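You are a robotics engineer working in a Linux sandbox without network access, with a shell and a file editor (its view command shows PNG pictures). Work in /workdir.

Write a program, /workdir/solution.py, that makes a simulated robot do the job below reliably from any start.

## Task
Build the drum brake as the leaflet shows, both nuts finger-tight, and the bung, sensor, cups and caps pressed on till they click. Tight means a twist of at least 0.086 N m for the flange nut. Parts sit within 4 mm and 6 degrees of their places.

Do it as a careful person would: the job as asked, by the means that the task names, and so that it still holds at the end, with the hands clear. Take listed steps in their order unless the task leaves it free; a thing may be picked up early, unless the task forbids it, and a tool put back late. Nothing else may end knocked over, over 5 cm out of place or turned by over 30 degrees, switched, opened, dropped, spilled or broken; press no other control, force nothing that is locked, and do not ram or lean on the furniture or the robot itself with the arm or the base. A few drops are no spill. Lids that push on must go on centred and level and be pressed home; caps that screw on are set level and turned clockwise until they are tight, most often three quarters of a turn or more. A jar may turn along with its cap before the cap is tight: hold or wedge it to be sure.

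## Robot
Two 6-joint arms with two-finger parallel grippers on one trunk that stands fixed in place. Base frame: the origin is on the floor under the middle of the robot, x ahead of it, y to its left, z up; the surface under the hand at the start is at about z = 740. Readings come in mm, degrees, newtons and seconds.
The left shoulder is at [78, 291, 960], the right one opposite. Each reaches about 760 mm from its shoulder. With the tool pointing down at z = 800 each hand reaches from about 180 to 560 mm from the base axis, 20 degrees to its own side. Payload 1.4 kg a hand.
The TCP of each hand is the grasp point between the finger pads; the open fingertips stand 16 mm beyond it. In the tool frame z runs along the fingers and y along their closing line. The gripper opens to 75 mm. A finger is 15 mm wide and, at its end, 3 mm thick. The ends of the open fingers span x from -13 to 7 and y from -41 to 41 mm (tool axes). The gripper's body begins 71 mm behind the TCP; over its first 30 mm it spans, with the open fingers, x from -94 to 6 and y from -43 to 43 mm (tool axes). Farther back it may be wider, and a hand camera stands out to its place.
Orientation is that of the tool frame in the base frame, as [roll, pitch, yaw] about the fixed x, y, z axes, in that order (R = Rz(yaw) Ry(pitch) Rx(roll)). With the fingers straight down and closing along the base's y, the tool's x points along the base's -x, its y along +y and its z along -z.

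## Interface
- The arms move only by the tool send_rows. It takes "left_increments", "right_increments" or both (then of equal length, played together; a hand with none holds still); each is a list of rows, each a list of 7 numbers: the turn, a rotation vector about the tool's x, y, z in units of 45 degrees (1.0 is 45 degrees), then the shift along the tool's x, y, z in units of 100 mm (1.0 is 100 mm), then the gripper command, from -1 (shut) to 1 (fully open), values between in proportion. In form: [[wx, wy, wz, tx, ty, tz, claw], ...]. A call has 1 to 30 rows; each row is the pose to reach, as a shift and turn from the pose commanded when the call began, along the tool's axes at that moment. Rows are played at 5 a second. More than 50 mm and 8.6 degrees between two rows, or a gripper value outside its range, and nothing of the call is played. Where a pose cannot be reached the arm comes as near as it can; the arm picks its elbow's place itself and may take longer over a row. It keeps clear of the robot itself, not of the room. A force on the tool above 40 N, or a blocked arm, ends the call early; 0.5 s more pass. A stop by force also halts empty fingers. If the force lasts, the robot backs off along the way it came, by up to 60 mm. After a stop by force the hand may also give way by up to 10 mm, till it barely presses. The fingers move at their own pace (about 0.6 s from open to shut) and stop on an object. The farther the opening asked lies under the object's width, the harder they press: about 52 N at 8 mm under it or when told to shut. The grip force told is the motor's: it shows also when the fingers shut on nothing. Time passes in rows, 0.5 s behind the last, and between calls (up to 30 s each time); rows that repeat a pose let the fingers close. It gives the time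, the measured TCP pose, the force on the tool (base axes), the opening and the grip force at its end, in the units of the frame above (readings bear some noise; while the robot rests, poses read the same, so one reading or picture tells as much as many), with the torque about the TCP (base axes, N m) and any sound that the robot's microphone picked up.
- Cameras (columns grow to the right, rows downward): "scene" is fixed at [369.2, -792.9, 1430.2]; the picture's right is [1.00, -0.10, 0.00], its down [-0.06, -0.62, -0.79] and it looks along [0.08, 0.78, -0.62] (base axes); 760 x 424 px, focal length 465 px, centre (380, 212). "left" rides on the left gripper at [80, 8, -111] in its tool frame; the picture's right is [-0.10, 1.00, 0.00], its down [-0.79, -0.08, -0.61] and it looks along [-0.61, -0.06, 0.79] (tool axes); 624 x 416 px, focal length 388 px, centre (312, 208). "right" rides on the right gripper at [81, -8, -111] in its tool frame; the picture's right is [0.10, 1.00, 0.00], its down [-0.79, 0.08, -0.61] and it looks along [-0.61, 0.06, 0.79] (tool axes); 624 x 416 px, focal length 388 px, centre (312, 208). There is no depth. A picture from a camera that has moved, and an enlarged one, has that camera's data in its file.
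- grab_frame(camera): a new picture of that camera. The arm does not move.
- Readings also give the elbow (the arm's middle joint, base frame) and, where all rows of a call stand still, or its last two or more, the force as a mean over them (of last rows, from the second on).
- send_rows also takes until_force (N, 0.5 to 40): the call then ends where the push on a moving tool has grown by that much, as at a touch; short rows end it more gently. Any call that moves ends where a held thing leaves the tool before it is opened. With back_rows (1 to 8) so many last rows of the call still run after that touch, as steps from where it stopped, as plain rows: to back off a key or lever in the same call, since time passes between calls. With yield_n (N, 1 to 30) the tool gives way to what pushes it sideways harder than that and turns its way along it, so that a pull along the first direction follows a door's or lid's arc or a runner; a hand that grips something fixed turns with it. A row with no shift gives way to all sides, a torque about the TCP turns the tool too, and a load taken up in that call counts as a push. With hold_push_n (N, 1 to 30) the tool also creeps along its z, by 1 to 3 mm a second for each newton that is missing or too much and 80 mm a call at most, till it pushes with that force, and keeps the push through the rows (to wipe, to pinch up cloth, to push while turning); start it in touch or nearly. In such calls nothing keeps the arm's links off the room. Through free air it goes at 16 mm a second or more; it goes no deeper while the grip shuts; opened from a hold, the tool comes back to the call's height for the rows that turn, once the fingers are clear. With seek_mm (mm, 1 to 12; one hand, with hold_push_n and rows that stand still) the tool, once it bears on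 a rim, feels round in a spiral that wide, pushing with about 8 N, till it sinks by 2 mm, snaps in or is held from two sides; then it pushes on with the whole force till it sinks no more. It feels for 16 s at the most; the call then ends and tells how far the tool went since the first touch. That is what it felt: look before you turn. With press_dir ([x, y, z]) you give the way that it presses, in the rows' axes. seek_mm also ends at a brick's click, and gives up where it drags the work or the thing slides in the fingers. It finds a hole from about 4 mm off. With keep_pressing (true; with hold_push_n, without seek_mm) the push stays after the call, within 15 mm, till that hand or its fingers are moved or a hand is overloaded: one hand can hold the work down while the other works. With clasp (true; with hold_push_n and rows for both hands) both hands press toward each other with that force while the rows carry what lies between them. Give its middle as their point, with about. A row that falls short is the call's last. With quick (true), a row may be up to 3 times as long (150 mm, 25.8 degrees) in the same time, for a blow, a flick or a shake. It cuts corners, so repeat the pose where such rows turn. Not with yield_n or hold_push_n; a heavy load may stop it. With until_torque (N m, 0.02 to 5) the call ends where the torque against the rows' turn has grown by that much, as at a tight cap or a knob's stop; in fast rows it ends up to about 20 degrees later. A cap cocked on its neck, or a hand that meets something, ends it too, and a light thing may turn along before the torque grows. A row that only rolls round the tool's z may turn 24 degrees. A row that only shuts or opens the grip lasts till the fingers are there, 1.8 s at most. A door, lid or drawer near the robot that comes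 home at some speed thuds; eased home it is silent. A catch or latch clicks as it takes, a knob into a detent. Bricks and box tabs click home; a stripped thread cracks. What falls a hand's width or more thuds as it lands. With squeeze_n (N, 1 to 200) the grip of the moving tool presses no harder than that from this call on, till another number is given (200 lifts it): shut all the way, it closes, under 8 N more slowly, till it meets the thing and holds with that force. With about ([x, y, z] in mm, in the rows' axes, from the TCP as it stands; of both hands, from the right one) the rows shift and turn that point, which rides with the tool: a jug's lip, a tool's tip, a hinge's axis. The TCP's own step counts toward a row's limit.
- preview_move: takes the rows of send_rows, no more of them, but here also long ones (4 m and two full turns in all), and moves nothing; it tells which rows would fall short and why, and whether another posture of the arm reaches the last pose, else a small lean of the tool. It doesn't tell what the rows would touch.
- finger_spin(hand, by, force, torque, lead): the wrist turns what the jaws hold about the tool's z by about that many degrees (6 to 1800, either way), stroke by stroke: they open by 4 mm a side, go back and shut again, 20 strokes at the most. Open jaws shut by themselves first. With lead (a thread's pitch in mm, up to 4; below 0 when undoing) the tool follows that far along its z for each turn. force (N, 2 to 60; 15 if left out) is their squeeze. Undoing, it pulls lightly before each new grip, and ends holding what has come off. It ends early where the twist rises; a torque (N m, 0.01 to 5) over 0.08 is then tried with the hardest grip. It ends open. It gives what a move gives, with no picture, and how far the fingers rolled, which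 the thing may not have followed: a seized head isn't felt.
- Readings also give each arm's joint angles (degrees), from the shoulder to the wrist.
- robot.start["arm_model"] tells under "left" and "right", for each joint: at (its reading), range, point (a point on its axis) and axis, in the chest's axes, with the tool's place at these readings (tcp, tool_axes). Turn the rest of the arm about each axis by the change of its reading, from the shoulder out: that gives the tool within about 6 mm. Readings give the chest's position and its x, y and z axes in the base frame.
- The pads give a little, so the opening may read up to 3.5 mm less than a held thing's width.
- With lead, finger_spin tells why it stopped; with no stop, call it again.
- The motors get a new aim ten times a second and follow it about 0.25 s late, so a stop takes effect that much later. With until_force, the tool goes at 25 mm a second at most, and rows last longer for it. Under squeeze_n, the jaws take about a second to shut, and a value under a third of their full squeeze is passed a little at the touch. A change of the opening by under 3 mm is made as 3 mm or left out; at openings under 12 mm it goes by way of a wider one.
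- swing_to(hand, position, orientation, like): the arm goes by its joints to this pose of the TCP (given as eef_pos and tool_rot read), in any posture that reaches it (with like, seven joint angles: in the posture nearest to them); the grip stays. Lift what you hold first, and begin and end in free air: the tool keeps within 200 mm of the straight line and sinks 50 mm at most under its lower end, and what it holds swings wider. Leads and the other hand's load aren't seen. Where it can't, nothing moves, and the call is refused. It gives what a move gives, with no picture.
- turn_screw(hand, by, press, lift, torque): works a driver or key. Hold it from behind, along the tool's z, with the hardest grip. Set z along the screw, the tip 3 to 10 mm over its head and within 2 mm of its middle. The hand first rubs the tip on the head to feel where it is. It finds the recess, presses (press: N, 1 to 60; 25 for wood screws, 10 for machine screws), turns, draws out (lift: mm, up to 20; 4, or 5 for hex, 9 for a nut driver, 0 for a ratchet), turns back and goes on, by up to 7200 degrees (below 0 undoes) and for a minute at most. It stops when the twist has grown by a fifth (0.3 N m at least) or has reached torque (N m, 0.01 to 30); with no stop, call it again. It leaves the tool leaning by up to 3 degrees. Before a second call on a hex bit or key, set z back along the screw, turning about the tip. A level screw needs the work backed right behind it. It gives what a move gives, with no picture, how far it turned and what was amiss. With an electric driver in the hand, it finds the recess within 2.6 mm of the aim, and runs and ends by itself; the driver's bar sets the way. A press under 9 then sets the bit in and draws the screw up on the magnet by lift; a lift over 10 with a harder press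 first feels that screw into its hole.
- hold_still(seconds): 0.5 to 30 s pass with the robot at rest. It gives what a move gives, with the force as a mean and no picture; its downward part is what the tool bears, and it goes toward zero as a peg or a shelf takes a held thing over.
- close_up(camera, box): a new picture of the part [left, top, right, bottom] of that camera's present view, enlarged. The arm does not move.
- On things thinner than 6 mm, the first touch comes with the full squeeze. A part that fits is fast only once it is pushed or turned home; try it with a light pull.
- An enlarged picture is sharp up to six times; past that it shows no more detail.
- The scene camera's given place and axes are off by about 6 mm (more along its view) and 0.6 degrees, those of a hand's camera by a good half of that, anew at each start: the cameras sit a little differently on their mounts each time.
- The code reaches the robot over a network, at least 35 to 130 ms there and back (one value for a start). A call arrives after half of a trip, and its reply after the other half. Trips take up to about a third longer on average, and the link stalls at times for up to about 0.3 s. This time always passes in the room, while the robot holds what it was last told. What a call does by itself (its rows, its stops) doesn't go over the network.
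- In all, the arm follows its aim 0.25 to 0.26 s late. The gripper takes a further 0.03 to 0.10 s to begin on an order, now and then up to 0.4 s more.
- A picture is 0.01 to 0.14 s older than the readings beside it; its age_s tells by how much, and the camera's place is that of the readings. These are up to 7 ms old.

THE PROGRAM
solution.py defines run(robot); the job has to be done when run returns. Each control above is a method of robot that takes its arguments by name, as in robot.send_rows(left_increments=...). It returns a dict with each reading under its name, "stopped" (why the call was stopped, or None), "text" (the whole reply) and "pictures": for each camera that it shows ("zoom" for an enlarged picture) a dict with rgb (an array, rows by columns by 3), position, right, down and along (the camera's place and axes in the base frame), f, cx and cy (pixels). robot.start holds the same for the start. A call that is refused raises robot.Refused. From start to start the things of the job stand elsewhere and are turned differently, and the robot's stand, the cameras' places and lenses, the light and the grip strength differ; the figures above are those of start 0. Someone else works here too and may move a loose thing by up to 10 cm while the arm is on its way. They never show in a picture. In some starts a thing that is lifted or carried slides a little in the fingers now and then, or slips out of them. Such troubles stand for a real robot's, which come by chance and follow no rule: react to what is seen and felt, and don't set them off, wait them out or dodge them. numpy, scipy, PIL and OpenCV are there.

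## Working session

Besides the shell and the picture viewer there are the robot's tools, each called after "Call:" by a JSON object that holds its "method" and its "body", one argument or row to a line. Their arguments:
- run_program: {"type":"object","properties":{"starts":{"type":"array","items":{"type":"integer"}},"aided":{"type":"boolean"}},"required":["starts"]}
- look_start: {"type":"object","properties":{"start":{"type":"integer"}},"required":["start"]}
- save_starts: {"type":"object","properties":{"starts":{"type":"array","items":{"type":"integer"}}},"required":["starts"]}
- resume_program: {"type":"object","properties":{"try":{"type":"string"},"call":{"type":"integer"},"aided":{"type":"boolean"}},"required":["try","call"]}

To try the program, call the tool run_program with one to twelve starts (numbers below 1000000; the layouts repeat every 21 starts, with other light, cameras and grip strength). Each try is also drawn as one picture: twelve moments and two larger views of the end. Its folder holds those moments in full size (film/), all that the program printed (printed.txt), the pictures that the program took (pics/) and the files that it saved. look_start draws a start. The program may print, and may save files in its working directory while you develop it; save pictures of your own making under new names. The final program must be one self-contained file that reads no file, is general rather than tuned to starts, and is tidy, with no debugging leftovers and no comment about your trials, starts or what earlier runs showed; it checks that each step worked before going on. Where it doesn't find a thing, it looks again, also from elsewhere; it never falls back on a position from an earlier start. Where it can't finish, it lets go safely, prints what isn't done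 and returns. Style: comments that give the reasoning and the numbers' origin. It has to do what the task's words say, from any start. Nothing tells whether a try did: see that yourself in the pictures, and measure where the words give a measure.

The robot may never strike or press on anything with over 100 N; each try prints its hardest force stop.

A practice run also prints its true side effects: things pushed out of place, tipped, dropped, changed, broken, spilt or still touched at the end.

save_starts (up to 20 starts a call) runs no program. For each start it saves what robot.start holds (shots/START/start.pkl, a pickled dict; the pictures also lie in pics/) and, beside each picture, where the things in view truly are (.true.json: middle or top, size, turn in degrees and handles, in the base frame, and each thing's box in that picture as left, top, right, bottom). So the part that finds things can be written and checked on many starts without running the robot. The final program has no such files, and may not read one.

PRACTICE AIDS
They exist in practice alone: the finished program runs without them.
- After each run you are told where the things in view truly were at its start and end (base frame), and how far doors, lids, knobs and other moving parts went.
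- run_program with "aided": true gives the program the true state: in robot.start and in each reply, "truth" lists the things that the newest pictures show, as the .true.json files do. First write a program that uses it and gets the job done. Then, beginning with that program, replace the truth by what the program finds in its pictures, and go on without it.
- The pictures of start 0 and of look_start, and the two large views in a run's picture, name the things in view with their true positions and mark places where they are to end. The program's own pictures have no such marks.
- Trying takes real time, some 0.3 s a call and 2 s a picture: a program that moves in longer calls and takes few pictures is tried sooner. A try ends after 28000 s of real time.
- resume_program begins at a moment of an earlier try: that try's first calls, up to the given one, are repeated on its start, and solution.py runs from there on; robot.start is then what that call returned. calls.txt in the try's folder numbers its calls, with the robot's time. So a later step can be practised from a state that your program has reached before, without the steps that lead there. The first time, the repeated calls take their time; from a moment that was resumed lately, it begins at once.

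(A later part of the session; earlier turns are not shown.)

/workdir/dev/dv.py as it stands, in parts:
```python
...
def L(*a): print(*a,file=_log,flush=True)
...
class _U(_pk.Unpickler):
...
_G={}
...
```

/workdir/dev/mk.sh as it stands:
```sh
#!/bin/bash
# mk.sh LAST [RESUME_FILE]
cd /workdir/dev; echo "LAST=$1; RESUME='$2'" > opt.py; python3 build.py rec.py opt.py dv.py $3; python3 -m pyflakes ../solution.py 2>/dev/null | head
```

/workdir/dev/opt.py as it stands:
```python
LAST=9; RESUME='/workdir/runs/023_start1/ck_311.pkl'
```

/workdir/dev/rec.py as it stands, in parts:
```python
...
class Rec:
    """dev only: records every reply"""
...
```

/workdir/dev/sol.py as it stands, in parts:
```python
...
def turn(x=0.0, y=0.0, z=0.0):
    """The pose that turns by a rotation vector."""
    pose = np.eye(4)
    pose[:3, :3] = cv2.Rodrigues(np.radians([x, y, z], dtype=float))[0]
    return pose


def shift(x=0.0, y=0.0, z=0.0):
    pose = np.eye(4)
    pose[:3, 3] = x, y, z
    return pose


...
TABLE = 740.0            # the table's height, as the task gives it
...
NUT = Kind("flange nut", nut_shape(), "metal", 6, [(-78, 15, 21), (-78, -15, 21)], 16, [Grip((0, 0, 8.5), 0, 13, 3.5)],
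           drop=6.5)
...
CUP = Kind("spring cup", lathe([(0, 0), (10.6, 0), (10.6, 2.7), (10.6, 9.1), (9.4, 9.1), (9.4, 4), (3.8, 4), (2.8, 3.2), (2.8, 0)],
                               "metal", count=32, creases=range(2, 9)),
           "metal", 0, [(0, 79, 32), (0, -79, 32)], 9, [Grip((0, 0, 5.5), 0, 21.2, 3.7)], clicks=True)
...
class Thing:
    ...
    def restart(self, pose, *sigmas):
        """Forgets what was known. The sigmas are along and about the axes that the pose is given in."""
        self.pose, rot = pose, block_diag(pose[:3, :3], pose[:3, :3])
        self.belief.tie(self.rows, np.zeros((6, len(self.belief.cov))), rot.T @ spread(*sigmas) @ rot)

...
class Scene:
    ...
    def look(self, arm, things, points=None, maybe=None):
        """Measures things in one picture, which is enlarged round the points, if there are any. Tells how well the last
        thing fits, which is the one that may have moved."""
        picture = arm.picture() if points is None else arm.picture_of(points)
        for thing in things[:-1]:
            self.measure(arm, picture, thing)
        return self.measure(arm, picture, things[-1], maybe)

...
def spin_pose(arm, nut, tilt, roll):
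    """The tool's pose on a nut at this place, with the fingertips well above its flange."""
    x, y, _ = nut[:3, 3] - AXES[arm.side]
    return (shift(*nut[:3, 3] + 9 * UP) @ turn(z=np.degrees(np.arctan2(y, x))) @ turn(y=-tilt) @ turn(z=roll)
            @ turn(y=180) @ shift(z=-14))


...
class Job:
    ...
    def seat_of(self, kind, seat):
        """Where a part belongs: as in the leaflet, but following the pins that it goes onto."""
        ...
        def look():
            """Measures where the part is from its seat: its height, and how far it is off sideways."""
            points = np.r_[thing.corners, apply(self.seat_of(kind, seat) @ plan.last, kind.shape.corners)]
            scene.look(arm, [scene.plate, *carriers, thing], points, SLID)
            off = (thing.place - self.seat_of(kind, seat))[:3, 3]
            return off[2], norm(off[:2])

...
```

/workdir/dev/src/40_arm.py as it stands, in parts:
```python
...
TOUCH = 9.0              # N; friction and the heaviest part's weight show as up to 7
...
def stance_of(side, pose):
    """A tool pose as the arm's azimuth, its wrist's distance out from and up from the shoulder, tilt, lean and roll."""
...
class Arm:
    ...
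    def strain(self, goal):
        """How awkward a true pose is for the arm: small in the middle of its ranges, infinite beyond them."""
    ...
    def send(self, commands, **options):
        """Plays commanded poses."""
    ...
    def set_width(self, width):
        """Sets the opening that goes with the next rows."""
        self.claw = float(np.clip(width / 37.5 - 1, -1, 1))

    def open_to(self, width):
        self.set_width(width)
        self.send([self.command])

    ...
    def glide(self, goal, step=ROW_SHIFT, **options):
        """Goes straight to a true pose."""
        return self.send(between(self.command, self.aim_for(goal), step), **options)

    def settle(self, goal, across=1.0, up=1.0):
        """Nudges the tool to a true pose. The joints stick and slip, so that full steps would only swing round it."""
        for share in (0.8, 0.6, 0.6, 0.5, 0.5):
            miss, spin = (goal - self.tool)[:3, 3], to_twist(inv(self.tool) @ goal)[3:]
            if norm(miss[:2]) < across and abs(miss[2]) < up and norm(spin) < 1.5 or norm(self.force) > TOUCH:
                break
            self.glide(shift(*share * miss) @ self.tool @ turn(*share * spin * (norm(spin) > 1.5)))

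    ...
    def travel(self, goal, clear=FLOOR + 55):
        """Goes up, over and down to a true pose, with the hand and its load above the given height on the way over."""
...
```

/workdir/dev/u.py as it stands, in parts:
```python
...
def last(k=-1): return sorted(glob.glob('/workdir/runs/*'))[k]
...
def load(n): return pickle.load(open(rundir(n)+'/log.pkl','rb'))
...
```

```bash
cd /workdir/dev; cat src/30_vision.py; cat rec.py; cat build.py; cat x1.py; cat ov.py
```

```text
# ---------------------------------------------------------------- seeing a shape in a picture

class Picture:
    """One picture, for things given in its camera's frame. White is the table's colour as this camera shows it."""

    def __init__(self, data, white):
        self.rgb, self.white = np.asarray(data["rgb"]), white
        self.focal, self.centre = data["f"], np.array([data["cx"], data["cy"]]) - 0.5
        self.size = np.array(self.rgb.shape[1::-1])
        self.layers = {}

    def project(self, points):
        return points[..., :2] / np.maximum(points[..., 2:], 1.0) * self.focal + self.centre

    def rays(self, pixels):
        return np.insert((np.asarray(pixels, float) - self.centre) / self.focal, 2, 1.0, -1)

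    def holds(self, pixels, margin=0):
        return ((pixels > margin) & (pixels < self.size - 1 - margin)).all(-1)

    def layer(self, key, make):
        if key not in self.layers:
            self.layers[key] = make()
        return self.layers[key]

    def smooth(self, blur):
        return self.layer(("smooth", blur), lambda: cv2.GaussianBlur(self.rgb.astype(np.float32), (0, 0), blur))

    def slopes(self, blur):
        """The colours' relative change across the blur's width, to the right and downwards."""
        return self.layer(("slopes", blur), lambda: [
            cv2.Sobel(np.log(self.smooth(blur) + 25), -1, *way, scale=blur / 4) for way in ((1, 0), (0, 1))])

    def likeness(self, paint):
        """How much each pixel looks like a paint, from 0 to 1. Shadows change the brightness far more than the hue."""
        def make():
            wanted = np.log(np.add(COLOURS[paint], 8) / np.add(COLOURS["table"], 8))
            miss = self.layer("log", lambda: np.log((self.smooth(0.7) + 8) / (self.white + 8))) - wanted
            bright = miss.mean(2)
            hue = norm(miss - bright[..., None]) / TOLERANCES.get(paint, 0.025 + 0.27 * norm(wanted - wanted.mean()))
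            return np.exp(-0.5 * (hue ** 2 + (bright / (2 if paint == "metal" else 0.45)) ** 2)).astype(np.float32)
        return self.layer(paint, make)

    def covered(self, shape):
        """The pixels that a shape covers."""
        mask = np.zeros(self.rgb.shape[:2], np.uint8)
        for triangle in np.clip(self.project(shape.triangles), -9000, 9000).round().astype(np.int32):
            cv2.fillConvexPoly(mask, triangle, 1)
        return mask


def sample(layer, pixels):
    """A layer's values at rows of pixels."""
    return cv2.remap(layer, pixels.astype(np.float32), None, cv2.INTER_LINEAR, borderMode=cv2.BORDER_REPLICATE)


def first_hit(picture, solid, pixels, ground):
    """Depth and paint of the nearest face behind each pixel; the ground's paint where there is none."""
    tri = solid.triangles
    keep = ((np.cross(tri[:, 1] - tri[:, 0], tri[:, 2] - tri[:, 0]) * tri[:, 0]).sum(1) < -1e-6) & (tri[..., 2].min(1) > 5)
    tri, paints = tri[keep], solid.paints[keep]
    corner = picture.project(tri)
    low, high = corner.min(1), corner.max(1)
    # Pair each triangle with the pixels in its range of columns, then weed the pairs out.
    order = np.argsort(pixels[:, 0])
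    first, last = (np.searchsorted(pixels[order, 0], side[:, 0]) for side in (low, high))
    face = np.repeat(np.arange(len(tri)), last - first)
    point = order[np.arange(len(face)) + np.repeat(last - np.cumsum(last - first), last - first)]
    keep = (pixels[point, 1] >= low[face, 1]) & (pixels[point, 1] <= high[face, 1])
    face, point = face[keep], point[keep]
    away = corner[face] - pixels[point, None]
    b, c = np.roll(away, -1, 1), np.roll(away, -2, 1)
    share = b[..., 0] * c[..., 1] - b[..., 1] * c[..., 0]
    share /= share.sum(1, keepdims=True) - 1e-12
    keep = (share > -1e-6).all(1)
    face, point = face[keep], point[keep]
    found = 1 / (share[keep] / tri[face, :, 2]).sum(1)
    order = np.argsort(-found)
    depth, paint = np.full(len(pixels), 1e6), np.full(len(pixels), PAINTS.index(ground))
    depth[point[order]], paint[point[order]] = found[order], paints[face[order]]
    return depth, paint


class Edges:
    """Points along the edges of a shape that a picture should show, with the colour step expected across each."""

    def __init__(self, picture, shape, pose, others=None, most=500, ground="table"):
        seen = shape.at(pose)
        facing = (seen.normals * seen.lines[:, :1]).sum(-1)
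        ends = picture.project(seen.lines)
        length = norm(ends[:, 1] - ends[:, 0])
        length *= (facing[:, 0] * facing[:, 1] <= 0) & (seen.lines[..., 2].min(1) > 20) & picture.holds(ends, -100).any(1)
        total = np.cumsum(length)
        self.gap = max(2.0, total[-1] / most)
        marks = np.arange(self.gap / 2, total[-1], self.gap)
        line = np.searchsorted(total, marks)
        along = seen.lines[line, 1] - seen.lines[line, 0]
        points = seen.lines[line, 1] - ((total[line] - marks) / length[line])[:, None] * along
        pixels = picture.project(points)
        normals = unit(ends[line, 1] - ends[line, 0])[:, ::-1] * (1, -1)
        depth, paint = (a.reshape(3, -1) for a in first_hit(
            picture, seen if others is None else seen + others,
            np.concatenate([pixels - 1.2 * normals, pixels + 1.2 * normals, pixels]), ground))
        keep = picture.holds(pixels, 3) & (depth[2] > points[:, 2] - 0.4)
        if shape.paints[0] != PAINTS.index("finger"):
            keep &= (paint[:2] != PAINTS.index("finger")).all(0)
        self.picture, self.pixels, self.normals = picture, pixels[keep], normals[keep]
        self.points, self.tangents = apply(inv(pose), points[keep]), unit(along[keep]) @ pose[:3, :3]
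        self.paints = paint[:2, keep].T
        # The colours that tell are its own and the ground's.
        own = np.isin(self.paints, shape.paints) & (np.abs(depth[:2] - points[:, 2]) < 4).T[keep]
        self.telling = own | (self.paints == PAINTS.index(ground))
        colours = np.log(PALETTE[self.paints] + 20)
        step = colours[:, 1] - colours[:, 0]
        self.steps = unit(step) * ((norm(step) > 0.6) & (self.paints != PAINTS.index("metal")).all(1))[:, None]

    def __len__(self):
        return len(self.points)

    def search(self, reach, blur):
        """The best few edge crossings within reach of each point: their offsets (pixels) and strengths (0 to 1)."""
        strides = np.arange(-int(reach / blur) - 2, int(reach / blur) + 3) * blur
        grid = self.pixels[:, None] + strides[:, None] * self.normals[:, None]
        along = self.normals[:, None, ::-1] * (1.5 * blur, -1.5 * blur)
        colour = sum(sample(self.picture.smooth(blur), grid + k * along) for k in (-1, 0, 1)) / 3
        slope = (colour[:, 2:] - colour[:, :-2]) / (colour[:, 1:-1] + 25)
        score = np.where(self.steps.any(1)[:, None], (slope * self.steps[:, None]).sum(-1), norm(slope))
        before, here, after = score[:, :-2], score[:, 1:-1], score[:, 2:]
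        offset = strides[2:-2] + blur * np.clip((before - after) / (2 * (before - 2 * here + after) - 1e-9), -0.5, 0.5)
        # Grain gives slopes of about 0.02, the weakest true edges 0.05, most of them 0.2 and more.
        strength = np.where((here > before) & (here >= after) & (here > 0.02), here ** 2 / (here ** 2 + 0.1 ** 2), 0)
        best = np.argsort(-strength, 1)[:, :5]
        self.offset, self.strength = (np.take_along_axis(a, best, 1) for a in (offset, strength))

    def slope(self, pose):
        """How the points move across their edges, in pixels, with a twist of the pose."""
        points = apply(pose, self.points)
        pull = np.c_[self.normals, -(self.normals * points[:, :2]).sum(1) / points[:, 2]] * self.picture.focal / points[:, 2:]
        pull = pull @ pose[:3, :3]
        return np.c_[pull, np.cross(self.points, pull) * np.pi / 180]

    def match(self, pose, sigma):
        """How far each point lies from its likely crossing at this pose, and how sure that is."""
        moved = ((self.picture.project(apply(pose, self.points)) - self.pixels) * self.normals).sum(1)
        miss = self.offset - moved[:, None]
        weight = self.strength * np.exp(-0.5 * (miss / sigma) ** 2)
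        total = weight.sum(1)
        return (weight * miss).sum(1) / (total + 1e-9), total / (total + 0.15)

    def agreement(self, picture, poses, blur, count, hidden=None):
        """For each of many poses, how well so many of the points meet the edges and colours that they should."""
        chosen = np.linspace(0, len(self), min(count, len(self)), endpoint=False).astype(int)
        turned = poses[:, :3, :3].transpose(0, 2, 1).astype(np.float32)
        points = self.points[chosen].astype(np.float32) @ turned + poses[:, None, :3, 3].astype(np.float32)
        pixels = picture.project(points)
        ways = unit(picture.project(points + self.tangents[chosen].astype(np.float32) @ turned) - pixels)
        right, down = (sample(layer, pixels) for layer in picture.slopes(blur))
        across, along = right * ways[..., 1:] - down * ways[..., :1], right * ways[..., :1] + down * ways[..., 1:]
        steps = self.steps[chosen]
        score = np.where(steps.any(1), (across * steps).sum(-1), norm(across)) - 0.7 * norm(along)
        score = np.maximum(score / (np.abs(score) + 0.12), -0.2)
        for side, sign in enumerate((-2.0, 2.0)):
            paints, telling = self.paints[chosen, side], self.telling[chosen, side]
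            for paint in set(paints[telling]):
                some = telling & (paints == paint)
                beside = pixels[:, some] + ways[:, some, ::-1] * (sign, -sign)
                score[:, some] += 0.5 * (sample(picture.likeness(PAINTS[paint]), beside) - 0.5)
        seen = picture.holds(pixels, 2)
        if hidden is not None:
            seen &= sample(hidden, pixels) == 0
        return (score * seen).sum(1) / np.maximum(seen.sum(1), 0.8 * len(chosen))


@dataclass
class Fit:
    pose: np.ndarray
    information: np.ndarray   # about a twist of the pose, from this picture alone
    quality: float            # the share of the edges that were found
    length: float             # of the edges in view, in pixels


# Fixed draws from a normal distribution, to try out the poses that an estimate leaves open.
DRAWS = np.random.default_rng(0).standard_normal((1500, 6))


def fit_shape(picture, shape, pose, cov, others=None, ground="table"):
    """Fits a shape's edges to a picture, starting from a pose with a covariance. None if it is out of sight."""
    prior, stiffness = pose, np.linalg.inv(cov)
    edges = Edges(picture, shape, pose, others, ground=ground)
    if len(edges) < 12:
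        return None
    slope = edges.slope(pose)
    doubt = np.sqrt((slope @ cov * slope).sum(1).mean())
    # Where neighbouring edges could be mistaken for each other, first try many poses, in ever finer rounds.
    best, root, scale = np.zeros((1, 6)), np.linalg.cholesky(cov), 1.4
    while doubt * scale > 2:
        tries = best[np.arange(len(DRAWS)) % len(best)] + scale * DRAWS
        blur = float(np.clip(np.round(doubt * scale / 6), 1, 4))
        score = edges.agreement(picture, prior @ from_twists(tries @ root.T), blur, 70) - 0.004 * (tries ** 2).sum(1)
        best, scale = tries[np.argsort(-score)[:6]], scale / 3
        pose = prior @ from_twist(root @ best[0])
    for reach in (5, 3):
        if reach == 3 or pose is not prior:
            edges = Edges(picture, shape, pose, others, ground=ground)
        if len(edges) < 12:
            return None
        edges.search(1.5 * reach, 1.0)
        for sigma in np.geomspace(reach / 2, 0.9, 5):
            (miss, weight), slope = edges.match(pose, sigma), edges.slope(pose)
            # Points that lie closer than 16 pixels share their errors.
            weight = weight * min(edges.gap / 16, 1) / sigma ** 2
            information = slope.T @ (slope * weight[:, None])
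            pose = pose @ from_twist(np.linalg.solve(
                information + stiffness, slope.T @ (weight * miss) - stiffness @ to_twist(inv(prior) @ pose)))
    return Fit(pose, information, edges.match(pose, 1.0)[1].mean(), len(edges) * edges.gap)


@lru_cache(maxsize=None)
def outline_from(kind, way, ground):
    """A kind's edges as they show from a direction in its own frame."""
    along = -unit(np.array(way, float))
    right = unit(np.cross(along, (0.6, 0.8, 0.01)))
    pose = shift(z=400)
    pose[:3, :3] = right, np.cross(along, right), along
    blank = Picture(dict(rgb=np.zeros((416, 624, 3), np.uint8), f=600.0, cx=312, cy=208), None)
    return Edges(blank, kind.shape, pose, None, 200, ground)


def propose(picture, camera, kind, rest, ground, wanted, hidden, most):
    """The likeliest poses of a part that rests like so on some level, over the wanted pixels."""
    spot = apply(rest, kind.spot or (0, 0, kind.shape.corners[:, 2].mean()))
    size = norm((apply(rest, kind.shape.corners) - spot)[:, :2]).max()
    pixel = (camera[2, 3] - spot[2]) / picture.focal
    # The steps shift its edges by no more than the blur's width.
    blur = 3 if kind is DISH else 2 if size > 20 else 1
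    stride = blur + 1
    period = 360 if lean(rest) % 180 > 1 else 360 / kind.symmetry if kind.symmetry else 1
    yaws = np.linspace(0, period, int(np.ceil(np.radians(period) * size / pixel / (2 * stride))), endpoint=False)
    # Only the places where its colour shows best are tried.
    colour = picture.likeness(kind.paint) * (1 - picture.likeness("table")) * (hidden == 0)
    colour = cv2.blur(colour, (int(14 / pixel) | 1,) * 2) * wanted
    if kind.paint == "metal":   # next to no colour at all, so the open table around it has to tell
        around = cv2.blur(np.maximum(picture.likeness("table"), hidden * 0.6), (int(50 / pixel) | 1,) * 2)
        colour *= around > 0.35
    colour = colour[::stride, ::stride]
    pixels = np.argwhere(colour > 0.03)[np.argsort(-colour[colour > 0.03])][:120000 // len(yaws), ::-1] * stride
    rays = picture.rays(pixels) @ camera[:3, :3].T
    places = camera[:3, 3] + rays * (spot[2] - camera[2, 3]) / rays[:, 2:]
    if not len(places):
        return []
    turned = np.array([turn(z=yaw) @ shift(*-spot[:2]) @ rest for yaw in yaws])
    place, yaw = np.divmod(np.arange(len(places) * len(yaws)), len(yaws))
    # A few points weed out most poses; the rest get more.
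    for count, share in ((10, 0.05), (60, 1.0)):
        poses = turned[yaw]
        poses[:, :2, 3] += places[place, :2]
        ways = np.round(2.5 * unit(((camera[:3, 3] - poses[:, :3, 3])[:, None] @ poses[:, :3, :3])[:, 0])).astype(int)
        keys, score = ways @ (100, 10, 1), np.zeros(len(poses))
        for key in np.unique(keys):
            group = np.flatnonzero(keys == key)
            edges = outline_from(kind, tuple(ways[group[0]]), ground)
            for some in np.array_split(group, len(group) * count // 50000 + 1):
                score[some] = edges.agreement(picture, inv(camera) @ poses[some], blur, count, hidden)
        best = np.argsort(-score)[:int(len(score) * share) + 300]
        place, yaw, poses, score = place[best], yaw[best], poses[best], score[best]
    found = []
    while len(score) and len(found) < most and score[0] > 0.15:
        found.append(poses[0])
        apart = norm(places[place, :2] - places[place[0], :2]) > min(size, 15)
        place, poses, score = place[apart], poses[apart], score[apart]
    return found
import pickle as _pk, time as _time
class Rec:
    """dev only: records every reply"""
    def __init__(s,robot):
        s.robot=robot; s.start=robot.start; s.Refused=robot.Refused; s.n=0; s.t=0; s.f=open('rec.pkl','wb'); s.put('start',{},robot.start)
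    def put(s,name,kw,r):
        r=dict(r)
        if r.get('pictures'): r['pictures']={k:dict(p,rgb=cv2.imencode('.png',p['rgb'])[1].tobytes()) for k,p in r['pictures'].items()}
        _pk.dump((name,kw,r),s.f); s.f.flush()
    def __getattr__(s,name):
        def call(**kw):
            r=getattr(s.robot,name)(**kw); s.n+=1; s.last=r; s.t=r.get("time_s",s.t); s.put(name,kw,r); return r
        return call
"""build.py [tail.py]  -> solution.py (src/*.py + optional dev tail)"""
import glob,sys
text=''.join(open(f).read() for f in sorted(glob.glob('/workdir/dev/src/*.py')))
open('/workdir/dev/sol.py','w').write(text)
if len(sys.argv)>1:
    if sys.argv[1]!='final':
        for t in sys.argv[1:]: text+='\n\n'+open('/workdir/dev/'+t).read()
    open('/workdir/solution.py','w').write(text)
print(len(text.split('\n')),'lines')
def run(robot):
    robot=_G['robot']=Rec(robot)
    job,first=_U(open('/workdir/runs/013_start1/ck_054.pkl','rb')).load(); robot.n=54; job.robot=robot
    scene=job.scene
    for a in scene.arms: a.sounds=''
    for arm in scene.arms:
      job.use(arm)
      for tilt,w in ((16,0),(16,18),(16,50),(36,18)):
        arm.set_width(w)
        p=apply(scene.plate.pose,(20,-45 if arm.side=='right' else 30,0)) if w<30 else apply(scene.plate.pose,(30,0,0))
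        x,y,_=p-AXES[arm.side]
        rot=turn(z=np.degrees(np.arctan2(y,x)))@turn(y=180-tilt-(8 if arm.side=='right' else 0))
        tip=min(apply(rot,FINGER_SIDE),key=lambda q:q[2])
        goal=lambda l: shift(*p-tip+l*UP)@rot
        def low(): return apply(inv(scene.plate.pose)@arm.tool,hand_shape(round(arm.width,1)).corners)[:,2].min()
        arm.travel(goal(20)); scene.look(arm,[scene.plate]); arm.glide(goal(6)); scene.look(arm,[scene.plate]); L('RES free',low(),arm.force[2])
        arm.glide(goal(-4),3); scene.look(arm,[scene.plate]);scene.look(arm,[scene.plate],apply(shift(*p),np.array([[40,40,0],[-40,-40,0.]]))); L('RES',arm.side,tilt,w,'low %.1f'%low(),'f %.1f'%arm.force[2])
        arm.glide(goal(20))
import sys,glob,cv2,u
d=glob.glob('/workdir/runs/%03d_start%s'%(int(sys.argv[1]),sys.argv[2]))[0]
ims=[cv2.imread(d+'/o_%04d.jpg'%int(n))[...,::-1] for n in sys.argv[3:]]
u.mont(ims,'a',2 if len(ims)<=4 else 3,1 if len(ims)<=4 else .75,sys.argv[3:])
```

```bash
cd /workdir; ls runs | tail -8; tail -60 runs/024_start1/log.txt | cut -c1-220; cat runs/024_start1/printed.txt | tail -30 | cut -c1-300; nproc; free -g
```

```text
017_start1
018_start1
019_start1
020_start1
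021_start1
022_start1
023_start1
024_start1
    see flange nut q0.68 moved [-0.1  0.0  0.2  0.1  0.0 -9.0]
      OFF [ -0.1  -0.2   5.8  -0.4   1.1 -21.8]
354  send l [454.5  29.0 819.5] r66 tz0.01 f[ 1.5 -0.9  1.8] w12.2 {'squeeze_n': 20}
355  send l [454.9  30.8 818.7] r-103 tz0.02 f[ 1.8 -1.3  3.0] w12.2 {'quick': True, 'until_torque': 0.13}
356  send l [455.1  30.1 818.6] r-103 tz0.00 f[-2.3  1.0 -1.1] w23.4
357  send l [454.7  28.8 818.2] r66 tz-0.02 f[ 4.0 -1.6 -1.4] w23.4 {'quick': True}
358  send l [455.0  29.6 819.6] r66 tz0.04 f[-4.0  1.3 -0.1] w12.2 {'squeeze_n': 20}
359  send l [454.4  30.6 818.8] r-103 tz0.01 f[ 1.5 -2.2  4.3] w12.2 {'quick': True, 'until_torque': 0.13}
360  send l [454.2  30.4 818.9] r-103 tz-0.01 f[ 0.4 -0.4 -0.2] w23.4
361  send l [455.3  28.5 817.8] r66 tz-0.05 f[-2.4  0.5 -1.0] w23.4 {'quick': True}
    see backing pl q0.65 moved [-0.3  1.0 -1.1  0.2  0.1  0.1]
    see flange nut q0.72 moved [  0.0  -0.1   0.1  -0.3  -0.1 -10.6]
      OFF [ -0.1  -0.2   4.7  -0.5   0.8 -22.1]
363  send l [454.4  28.2 819.4] r66 tz-0.01 f[-1.8  1.1  0.7] w12.2 {'squeeze_n': 20}
364  send l [454.9  29.8 818.5] r-103 tz0.03 f[-1.2  0.3  1.7] w12.2 {'quick': True, 'until_torque': 0.13}
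365  send l [454.5  29.8 818.4] r-103 tz0.02 f[-1.9  1.3  0.6] w23.4
366  send l [454.6  30.0 815.8] r66 tz-0.02 f[ 3.5 -2.2 -0.7] w23.4 {'quick': True}
367  send l [455.5  29.8 817.5] r66 tz0.00 f[ 1.5 -1.1  1.3] w12.2 {'squeeze_n': 20}
368  send l [454.1  29.5 817.1] r-103 tz0.02 f[ 1.0 -2.8  3.7] w12.2 {'quick': True, 'until_torque': 0.13}
369  send l [453.6  29.0 817.2] r-103 tz-0.04 f[-0.2 -0.4  0.1] w23.4
370  send l [453.4  27.4 817.6] r66 tz-0.01 f[-2.4  1.4 -0.5] w23.4 {'quick': True}
    see backing pl q0.66
    see flange nut q0.68 moved [ 0.1  0.0 -0.1 -0.1  0.0 -9.8]
      OFF [ -0.0  -0.2   3.4  -0.5   0.7 -21.7]
372  send l [453.9  28.1 816.5] r66 tz0.07 f[-4.0  1.9 -0.3] w12.2 {'squeeze_n': 20}
373  send l [456.1  30.7 815.2] r-103 tz0.04 f[ 1.9 -2.1  1.2] w12.2 {'quick': True, 'until_torque': 0.13}
374  send l [455.8  30.2 815.8] r-103 tz0.02 f[-0.8  0.5 -0.8] w23.4
375  send l [453.2  28.7 813.6] r66 tz-0.02 f[ 3.7 -1.5 -0.3] w23.4 {'quick': True}
376  send l [454.0  28.1 814.2] r66 tz0.04 f[-4.2  1.5  0.5] w12.6 {'squeeze_n': 20}
377  send l [455.4  29.0 813.6] r-103 tz0.01 f[ 3.5 -2.8  0.2] w12.6 {'quick': True, 'until_torque': 0.13}
378  send l [454.8  29.1 813.0] r-103 tz-0.01 f[-0.6  0.7  0.5] w22.7
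379  send l [453.3  28.5 814.0] r66 tz-0.03 f[ 3.4 -2.0 -0.9] w22.7 {'quick': True}
    see backing pl q0.64 moved [ 0.8 -0.1  0.9 -0.1 -0.1  0.0]
    see flange nut q0.72 moved [ -0.1   0.3   0.0   0.1  -0.1 -10.8]
      OFF [ -0.1  -0.1   2.2  -0.4   0.7 -22.1]
381  send l [453.9  28.2 814.4] r66 tz0.02 f[-4.2  1.4 -0.5] w12.2 {'squeeze_n': 20}
382  send l [455.3  30.3 813.5] r-103 tz0.01 f[ 2.6 -2.4  0.3] w12.2 {'quick': True, 'until_torque': 0.13}
383  send l [455.1  30.4 813.0] r-103 tz0.02 f[ 2.8 -0.8 -0.5] w23.4
384  send l [454.6  28.3 813.9] r66 tz-0.03 f[ 2.3 -2.0 -0.8] w23.4 {'quick': True}
385  send l [454.9  28.2 815.9] r66 tz-0.02 f[-3.7  2.1  0.3] w12.2 {'squeeze_n': 20}
386  send l [454.5  30.1 814.9] r-103 tz0.07 f[ 3.0 -2.8  3.3] w12.2 {'quick': True, 'until_torque': 0.13}
387  send l [454.4  30.0 814.4] r-103 tz0.04 f[ 1.4 -0.6  0.8] w23.4
388  send l [454.3  28.9 813.3] r66 tz0.00 f[ 3.4 -1.9 -1.1] w23.4 {'quick': True}
    see backing pl q0.63
    see flange nut q0.70 moved [  0.1  -0.0  -0.0  -0.0  -0.0 -10.6]
      OFF [ -0.0  -0.1   0.9  -0.4   0.7 -22.6]
390  send l [454.3  29.4 812.9] r66 tz0.01 f[-0.2 -1.0 -1.1] w12.2 {'squeeze_n': 20}
391  send l [455.6  28.3 813.1] r23 tz0.00 f[ 4.2 -1.7  2.5] w12.6 STOP stopped in row 8 (left hand): the torque grew by the amount asked; the commanded pose is now the measured one {'quick': False, 'until_torque': 0.13}
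392  send l [455.6  28.6 812.9] r22 tz0.02 f[-0.9  0.9 -0.5] w12.2 {'squeeze_n': 50}
393  send l [455.7  30.1 812.3] r20 tz-0.07 f[-1.7  1.2  0.0] w12.2 STOP stopped in row 3 (left hand): the torque grew by the amount asked; the commanded pose is now the measured one {'until_torque': 0.13}
394  send l [455.7  29.9 813.0] r20 tz-0.01 f[-3.1  1.1 -0.4] w23.0
    see backing pl q0.67 moved [ 0.7  1.9 -0.7  0.0  0.0  0.3]
    see flange nut q0.71 moved [-0.1  0.0 -0.1 -0.1  0.1  1.5]
      OFF [ -0.1  -0.1   0.6  -0.4   0.8 -12.5]
396  glide l by [ 0.0  0.0 30.0] miss [ 2.8 -2.0 -0.7] 0.9 f[-2.9  1.7 -0.5] w23.0 {'squeeze_n': 200}
    see backing pl q0.68 moved [ 0.8 -0.8  0.4 -0.2 -0.1 -0.0]
    see flange nut q0.73
      OFF [ -0.1  -0.0   0.7  -0.3   0.8 -12.6]
===== True [array([ -0.1,  -0.0,   0.7,  -0.3,   0.8, -12.6])]
#### ckpt call 397 step 9 t 895.1 cpu 7
2
               total        used        free      shared  buff/cache   available
Mem:               3           0           3           0           0           3
Swap:              0           0           0
```

```bash
cd /workdir/dev; cat > x2.py <<'EOF'
def run(robot):
    robot=_G['robot']=Rec(robot)
    job,first=_U(open('/workdir/runs/024_start1/ck_397.pkl','rb')).load(); robot.n=397; job.robot=robot
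    scene=job.scene; _G['job']=job
    arm=job.arm
    thing=[t for t in scene.things if t.seat==NUT.seats[1]][0]; seat=thing.seat; _G['seat']=(NUT,seat)
    def goal(roll,lift=0): return spin_pose(arm,shift(z=lift)@job.seat_of(NUT,seat),0,roll)
    L('tilt ok',arm.strain(goal(20)))
    arm.set_width(23)
    arm.travel(goal(20,20)); scene.look(arm,[scene.plate,thing],thing.corners)
    arm.glide(goal(20),5,until_force=TOUCH); arm.settle(goal(20))
    arm.set_width(0); arm.send([arm.command],squeeze_n=50)
    for i in range(14):
        arm.send([arm.command@turn(z=2.5)]*3)
        T=np.array(robot.last['left_ft_torque']); 
        L('   RES cmd roll %.1f read %.1f'%(stance_of('left',arm.command)[5],arm.joints[5]),'T',np.round(T*100),'f',arm.force,'w',arm.width)
        if abs(T[2])>0.45: break
    arm.send([arm.reading@turn(z=0)]*2)
    arm.open_to(23); scene.look(arm,[scene.plate,thing],thing.corners)
    arm.glide(shift(z=30)@arm.tool,10,squeeze_n=200); scene.look(arm,[scene.plate,thing],thing.corners)
EOF
./mk.sh 20 '' x2.py
```

```text
1706 lines
```

Call:
{"method": "resume_program", "body": {
  "try": "024_start1",
  "call": 397
}}

```text
start 1: the program ran to its end; ended at 923 s after 27 calls; force stops 0; side effects: none; picture: runs/025_start1/film.png
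truly, at the start (base frame, mm): wheel cylinder middle [398.0, 240.0, 757.0], turned -89.0 degrees; anchor block middle [471.0, 382.0, 749.0], turned -110.0 degrees; anchor cover plate middle [540.0, 403.0, 754.0], turned -92.0 degrees; leading brake shoe middle [524.0, 176.0, 756.0], turned -84.0 degrees; green hold-down spring middle [559.0, -255.0, 747.0], turned -66.0 degrees; trailing brake shoe middle [510.0, -89.0, 756.0], turned -107.0 degrees; green hold-down spring middle [615.0, -249.0, 747.0], turned -63.0 degrees; handbrake lever middle [689.0, 399.0, 760.0], turned -2.0 degrees; adjuster pawl middle [655.0, 402.0, 760.0], turned -2.0 degrees; adjuster strut middle [592.0, 401.0, 757.0], turned -92.0 degrees; red return spring middle [757.0, -275.0, 746.0], turned -87.0 degrees; blue return spring middle [689.0, -283.0, 746.0], turned -99.0 degrees; spring cup middle [443.0, -276.0, 744.0], turned -62.0 degrees; teal pivot cap middle [465.0, -218.0, 745.0], turned -80.0 degrees; flange nut middle [344.0, 105.0, 746.0], turned -68.0 degrees; spring cup middle [545.0, -330.0, 744.0], turned -73.0 degrees
truly, at the end (base frame, mm): wheel cylinder middle [608.0, 40.0, 785.0], turned 90.0 degrees; anchor block middle [457.0, 40.0, 777.0], turned 90.0 degrees; anchor cover plate middle [457.0, 40.0, 788.0], turned -91.0 degrees; leading brake shoe middle [533.0, 103.0, 784.0], turned -90.0 degrees; green hold-down spring middle [559.0, -255.0, 747.0], turned -66.0 degrees; trailing brake shoe middle [533.0, -23.0, 784.0], turned -90.0 degrees; green hold-down spring middle [615.0, -249.0, 747.0], turned -63.0 degrees; handbrake lever middle [689.0, 399.0, 760.0], turned -2.0 degrees; adjuster pawl middle [655.0, 402.0, 760.0], turned -2.0 degrees; adjuster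 strut middle [592.0, 401.0, 757.0], turned -92.0 degrees; red return spring middle [757.0, -275.0, 746.0], turned -87.0 degrees; blue return spring middle [689.0, -283.0, 746.0], turned -99.0 degrees; spring cup middle [443.0, -276.0, 744.0], turned -62.0 degrees; teal pivot cap middle [465.0, -218.0, 745.0], turned -80.0 degrees; flange nut middle [457.0, 55.0, 795.0], turned -60.0 degrees; spring cup middle [545.0, -330.0, 744.0], turned -73.0 degrees
```

```bash
cd /workdir; cat runs/025_start1/log.txt | grep -v '^[0-9]*  send' | cut -c1-220; ls runs/025_start1 | head -30; cat runs/025_start1/printed.txt | tail
```

```text
tilt ok 2.3186619330263833
398  travel l by [ -3.0   1.5 -10.2] miss [0.8 0.1 1.3] 0.9 f[-2.9  2.4 -0.9] w23.0
    see backing pl q0.64 moved [-0.8 -0.7 -1.0  0.0  0.1 -0.2]
    see flange nut q0.71
      OFF [ -0.1  -0.0   0.8  -0.3   0.8 -12.7]
400  glide l by [ -1.5  -0.6 -22.2] miss [0.2 0.6 1.5] 0.3 f[ 1.1 -0.9  0.9] w23.0 {'until_force': 9.0}
401  glide l by [-0.2 -0.5 -1.2] miss [-1.1  1.0 -3.8] 0.3 f[ 2.3 -1.3  0.0] w23.0
402  glide l by [ 0.6 -0.7  2.1] miss [ 2.5 -1.2  2.2] 0.7 f[-4.3  2.9  0.7] w23.0
403  glide l by [-1.3  0.5 -0.5] miss [-2.2  1.6 -3.0] 0.9 f[-1.7  0.9 -0.9] w23.0
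404  glide l by [ 0.7 -0.6  1.4] miss [ 1.1 -0.3  0.6] 0.5 f[-1.0  1.5 -0.4] w23.0
   RES cmd roll 14.8 read 16.9 T [-1.0  0.0 19.0] f [-4.4  0.9  0.2] w 12.2
   RES cmd roll 12.5 read 14.8 T [-13.0  11.0  21.0] f [-4.8  1.3  0.2] w 12.2
   RES cmd roll 10.2 read 12.8 T [-5.0  5.0 29.0] f [-2.6  2.3 -0.3] w 12.2
   RES cmd roll 7.9 read 10.7 T [ 2.0  9.0 31.0] f [-3.8  1.7  0.3] w 12.2
   RES cmd roll 5.6 read 8.6 T [11.0 -4.0 33.0] f [-3.8  2.2 -0.3] w 12.2
   RES cmd roll 3.3 read 6.5 T [-3.0  2.0 37.0] f [ 3.6 -2.6  2.1] w 12.2
   RES cmd roll 1.0 read 4.4 T [-6.0 14.0 42.0] f [-2.1  2.6  0.4] w 12.2
   RES cmd roll -1.3 read 2.2 T [ 3.0  8.0 42.0] f [ 4.6 -3.9  3.7] w 12.6
   RES cmd roll -3.6 read -0.4 T [ 1.0 -2.0 32.0] f [-3.7  1.6  0.3] w 13.0
   RES cmd roll -5.8 read -2.8 T [  7.0 -12.0  36.0] f [ 2.9 -3.2  1.4] w 13.0
   RES cmd roll -8.1 read -5.0 T [ 0.0 -5.0 38.0] f [-0.3 -0.7 -0.3] w 13.0
   RES cmd roll -10.4 read -7.1 T [  6.0 -11.0  34.0] f [ 2.9 -3.1  4.8] w 13.3
   RES cmd roll -12.7 read -9.6 T [-1.0  1.0 33.0] f [ 3.3 -1.9  3.0] w 13.3
   RES cmd roll -15.0 read -12.0 T [ 1.0 -3.0 29.0] f [-2.7  1.5 -0.1] w 13.7
    see backing pl q0.56 moved [-0.6 -1.4  0.5 -0.2  0.0 -0.1]
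    see flange nut q0.59
      OFF [ -0.2  -0.0   0.8  -0.4   0.9 -12.9]
423  glide l by [ 0.0  0.0 30.0] miss [-1.5 -0.3 -0.8] 0.7 f[-2.3  2.2 -0.3] w23.4 {'squeeze_n': 200}
    see backing pl q0.64
    see flange nut q0.59
      OFF [ -0.2  -0.0   0.8  -0.3   0.9 -12.9]
calls.txt
film
film.png
log.txt
o_0399.jpg
o_0422.jpg
o_0424.jpg
pics
printed.txt
rec.pkl
solution.py
```

```bash
cd /workdir/dev; grep -c TEXT ../runs/025_start1/log.txt
cat > x3.py <<'EOF'
_oldck=ckpt
def ckpt(job,step):
    for t in job.scene.things:
        if t.kind is CUP and t.pose[0,3]>660: t.restart(shift(545,-330,TABLE),4,4,.3,.2,.2,3)
    _oldck(job,step)
EOF
./mk.sh 20 /workdir/runs/024_start1/ck_397.pkl x3.py
```

```text
0
1691 lines
```

Call:
{"method": "resume_program", "body": {
  "try": "024_start1",
  "call": 397
}}

```text
start 1: the program ran to its end; ended at 1023 s after 108 calls; force stops 4, the hardest at 43 N; side effects: none; picture: runs/026_start1/film.png
truly, at the start (base frame, mm): wheel cylinder middle [398.0, 240.0, 757.0], turned -89.0 degrees; anchor block middle [471.0, 382.0, 749.0], turned -110.0 degrees; anchor cover plate middle [540.0, 403.0, 754.0], turned -92.0 degrees; leading brake shoe middle [524.0, 176.0, 756.0], turned -84.0 degrees; green hold-down spring middle [559.0, -255.0, 747.0], turned -66.0 degrees; trailing brake shoe middle [510.0, -89.0, 756.0], turned -107.0 degrees; green hold-down spring middle [615.0, -249.0, 747.0], turned -63.0 degrees; handbrake lever middle [689.0, 399.0, 760.0], turned -2.0 degrees; adjuster pawl middle [655.0, 402.0, 760.0], turned -2.0 degrees; adjuster strut middle [592.0, 401.0, 757.0], turned -92.0 degrees; red return spring middle [757.0, -275.0, 746.0], turned -87.0 degrees; blue return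 spring middle [689.0, -283.0, 746.0], turned -99.0 degrees; spring cup middle [443.0, -276.0, 744.0], turned -62.0 degrees; teal pivot cap middle [465.0, -218.0, 745.0], turned -80.0 degrees; flange nut middle [344.0, 105.0, 746.0], turned -68.0 degrees; spring cup middle [545.0, -330.0, 744.0], turned -73.0 degrees
truly, at the end (base frame, mm): wheel cylinder middle [608.0, 40.0, 785.0], turned 90.0 degrees; anchor block middle [457.0, 40.0, 777.0], turned 90.0 degrees; anchor cover plate middle [457.0, 40.0, 788.0], turned -90.0 degrees; leading brake shoe middle [533.0, 103.0, 784.0], turned -90.0 degrees; green hold-down spring middle [533.0, 116.0, 793.0], turned 10.0 degrees; trailing brake shoe middle [533.0, -22.0, 784.0], turned -90.0 degrees; green hold-down spring middle [535.0, -41.0, 793.0], turned -2.0 degrees; handbrake lever middle [689.0, 399.0, 760.0], turned -2.0 degrees; adjuster pawl middle [655.0, 402.0, 760.0], turned -2.0 degrees; adjuster strut middle [592.0, 401.0, 757.0], turned -92.0 degrees; red return spring middle [757.0, -275.0, 746.0], turned -87.0 degrees; blue return spring middle [689.0, -283.0, 746.0], turned -99.0 degrees; spring cup middle [511.0, 112.0, 797.0], turned -93.0 degrees; teal pivot cap middle [465.0, -218.0, 745.0], turned -80.0 degrees; flange nut middle [457.0, 55.0, 795.0], turned -60.0 degrees; spring cup middle [545.0, -330.0, 744.0], turned -73.0 degrees
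failed 11 spring cup
```

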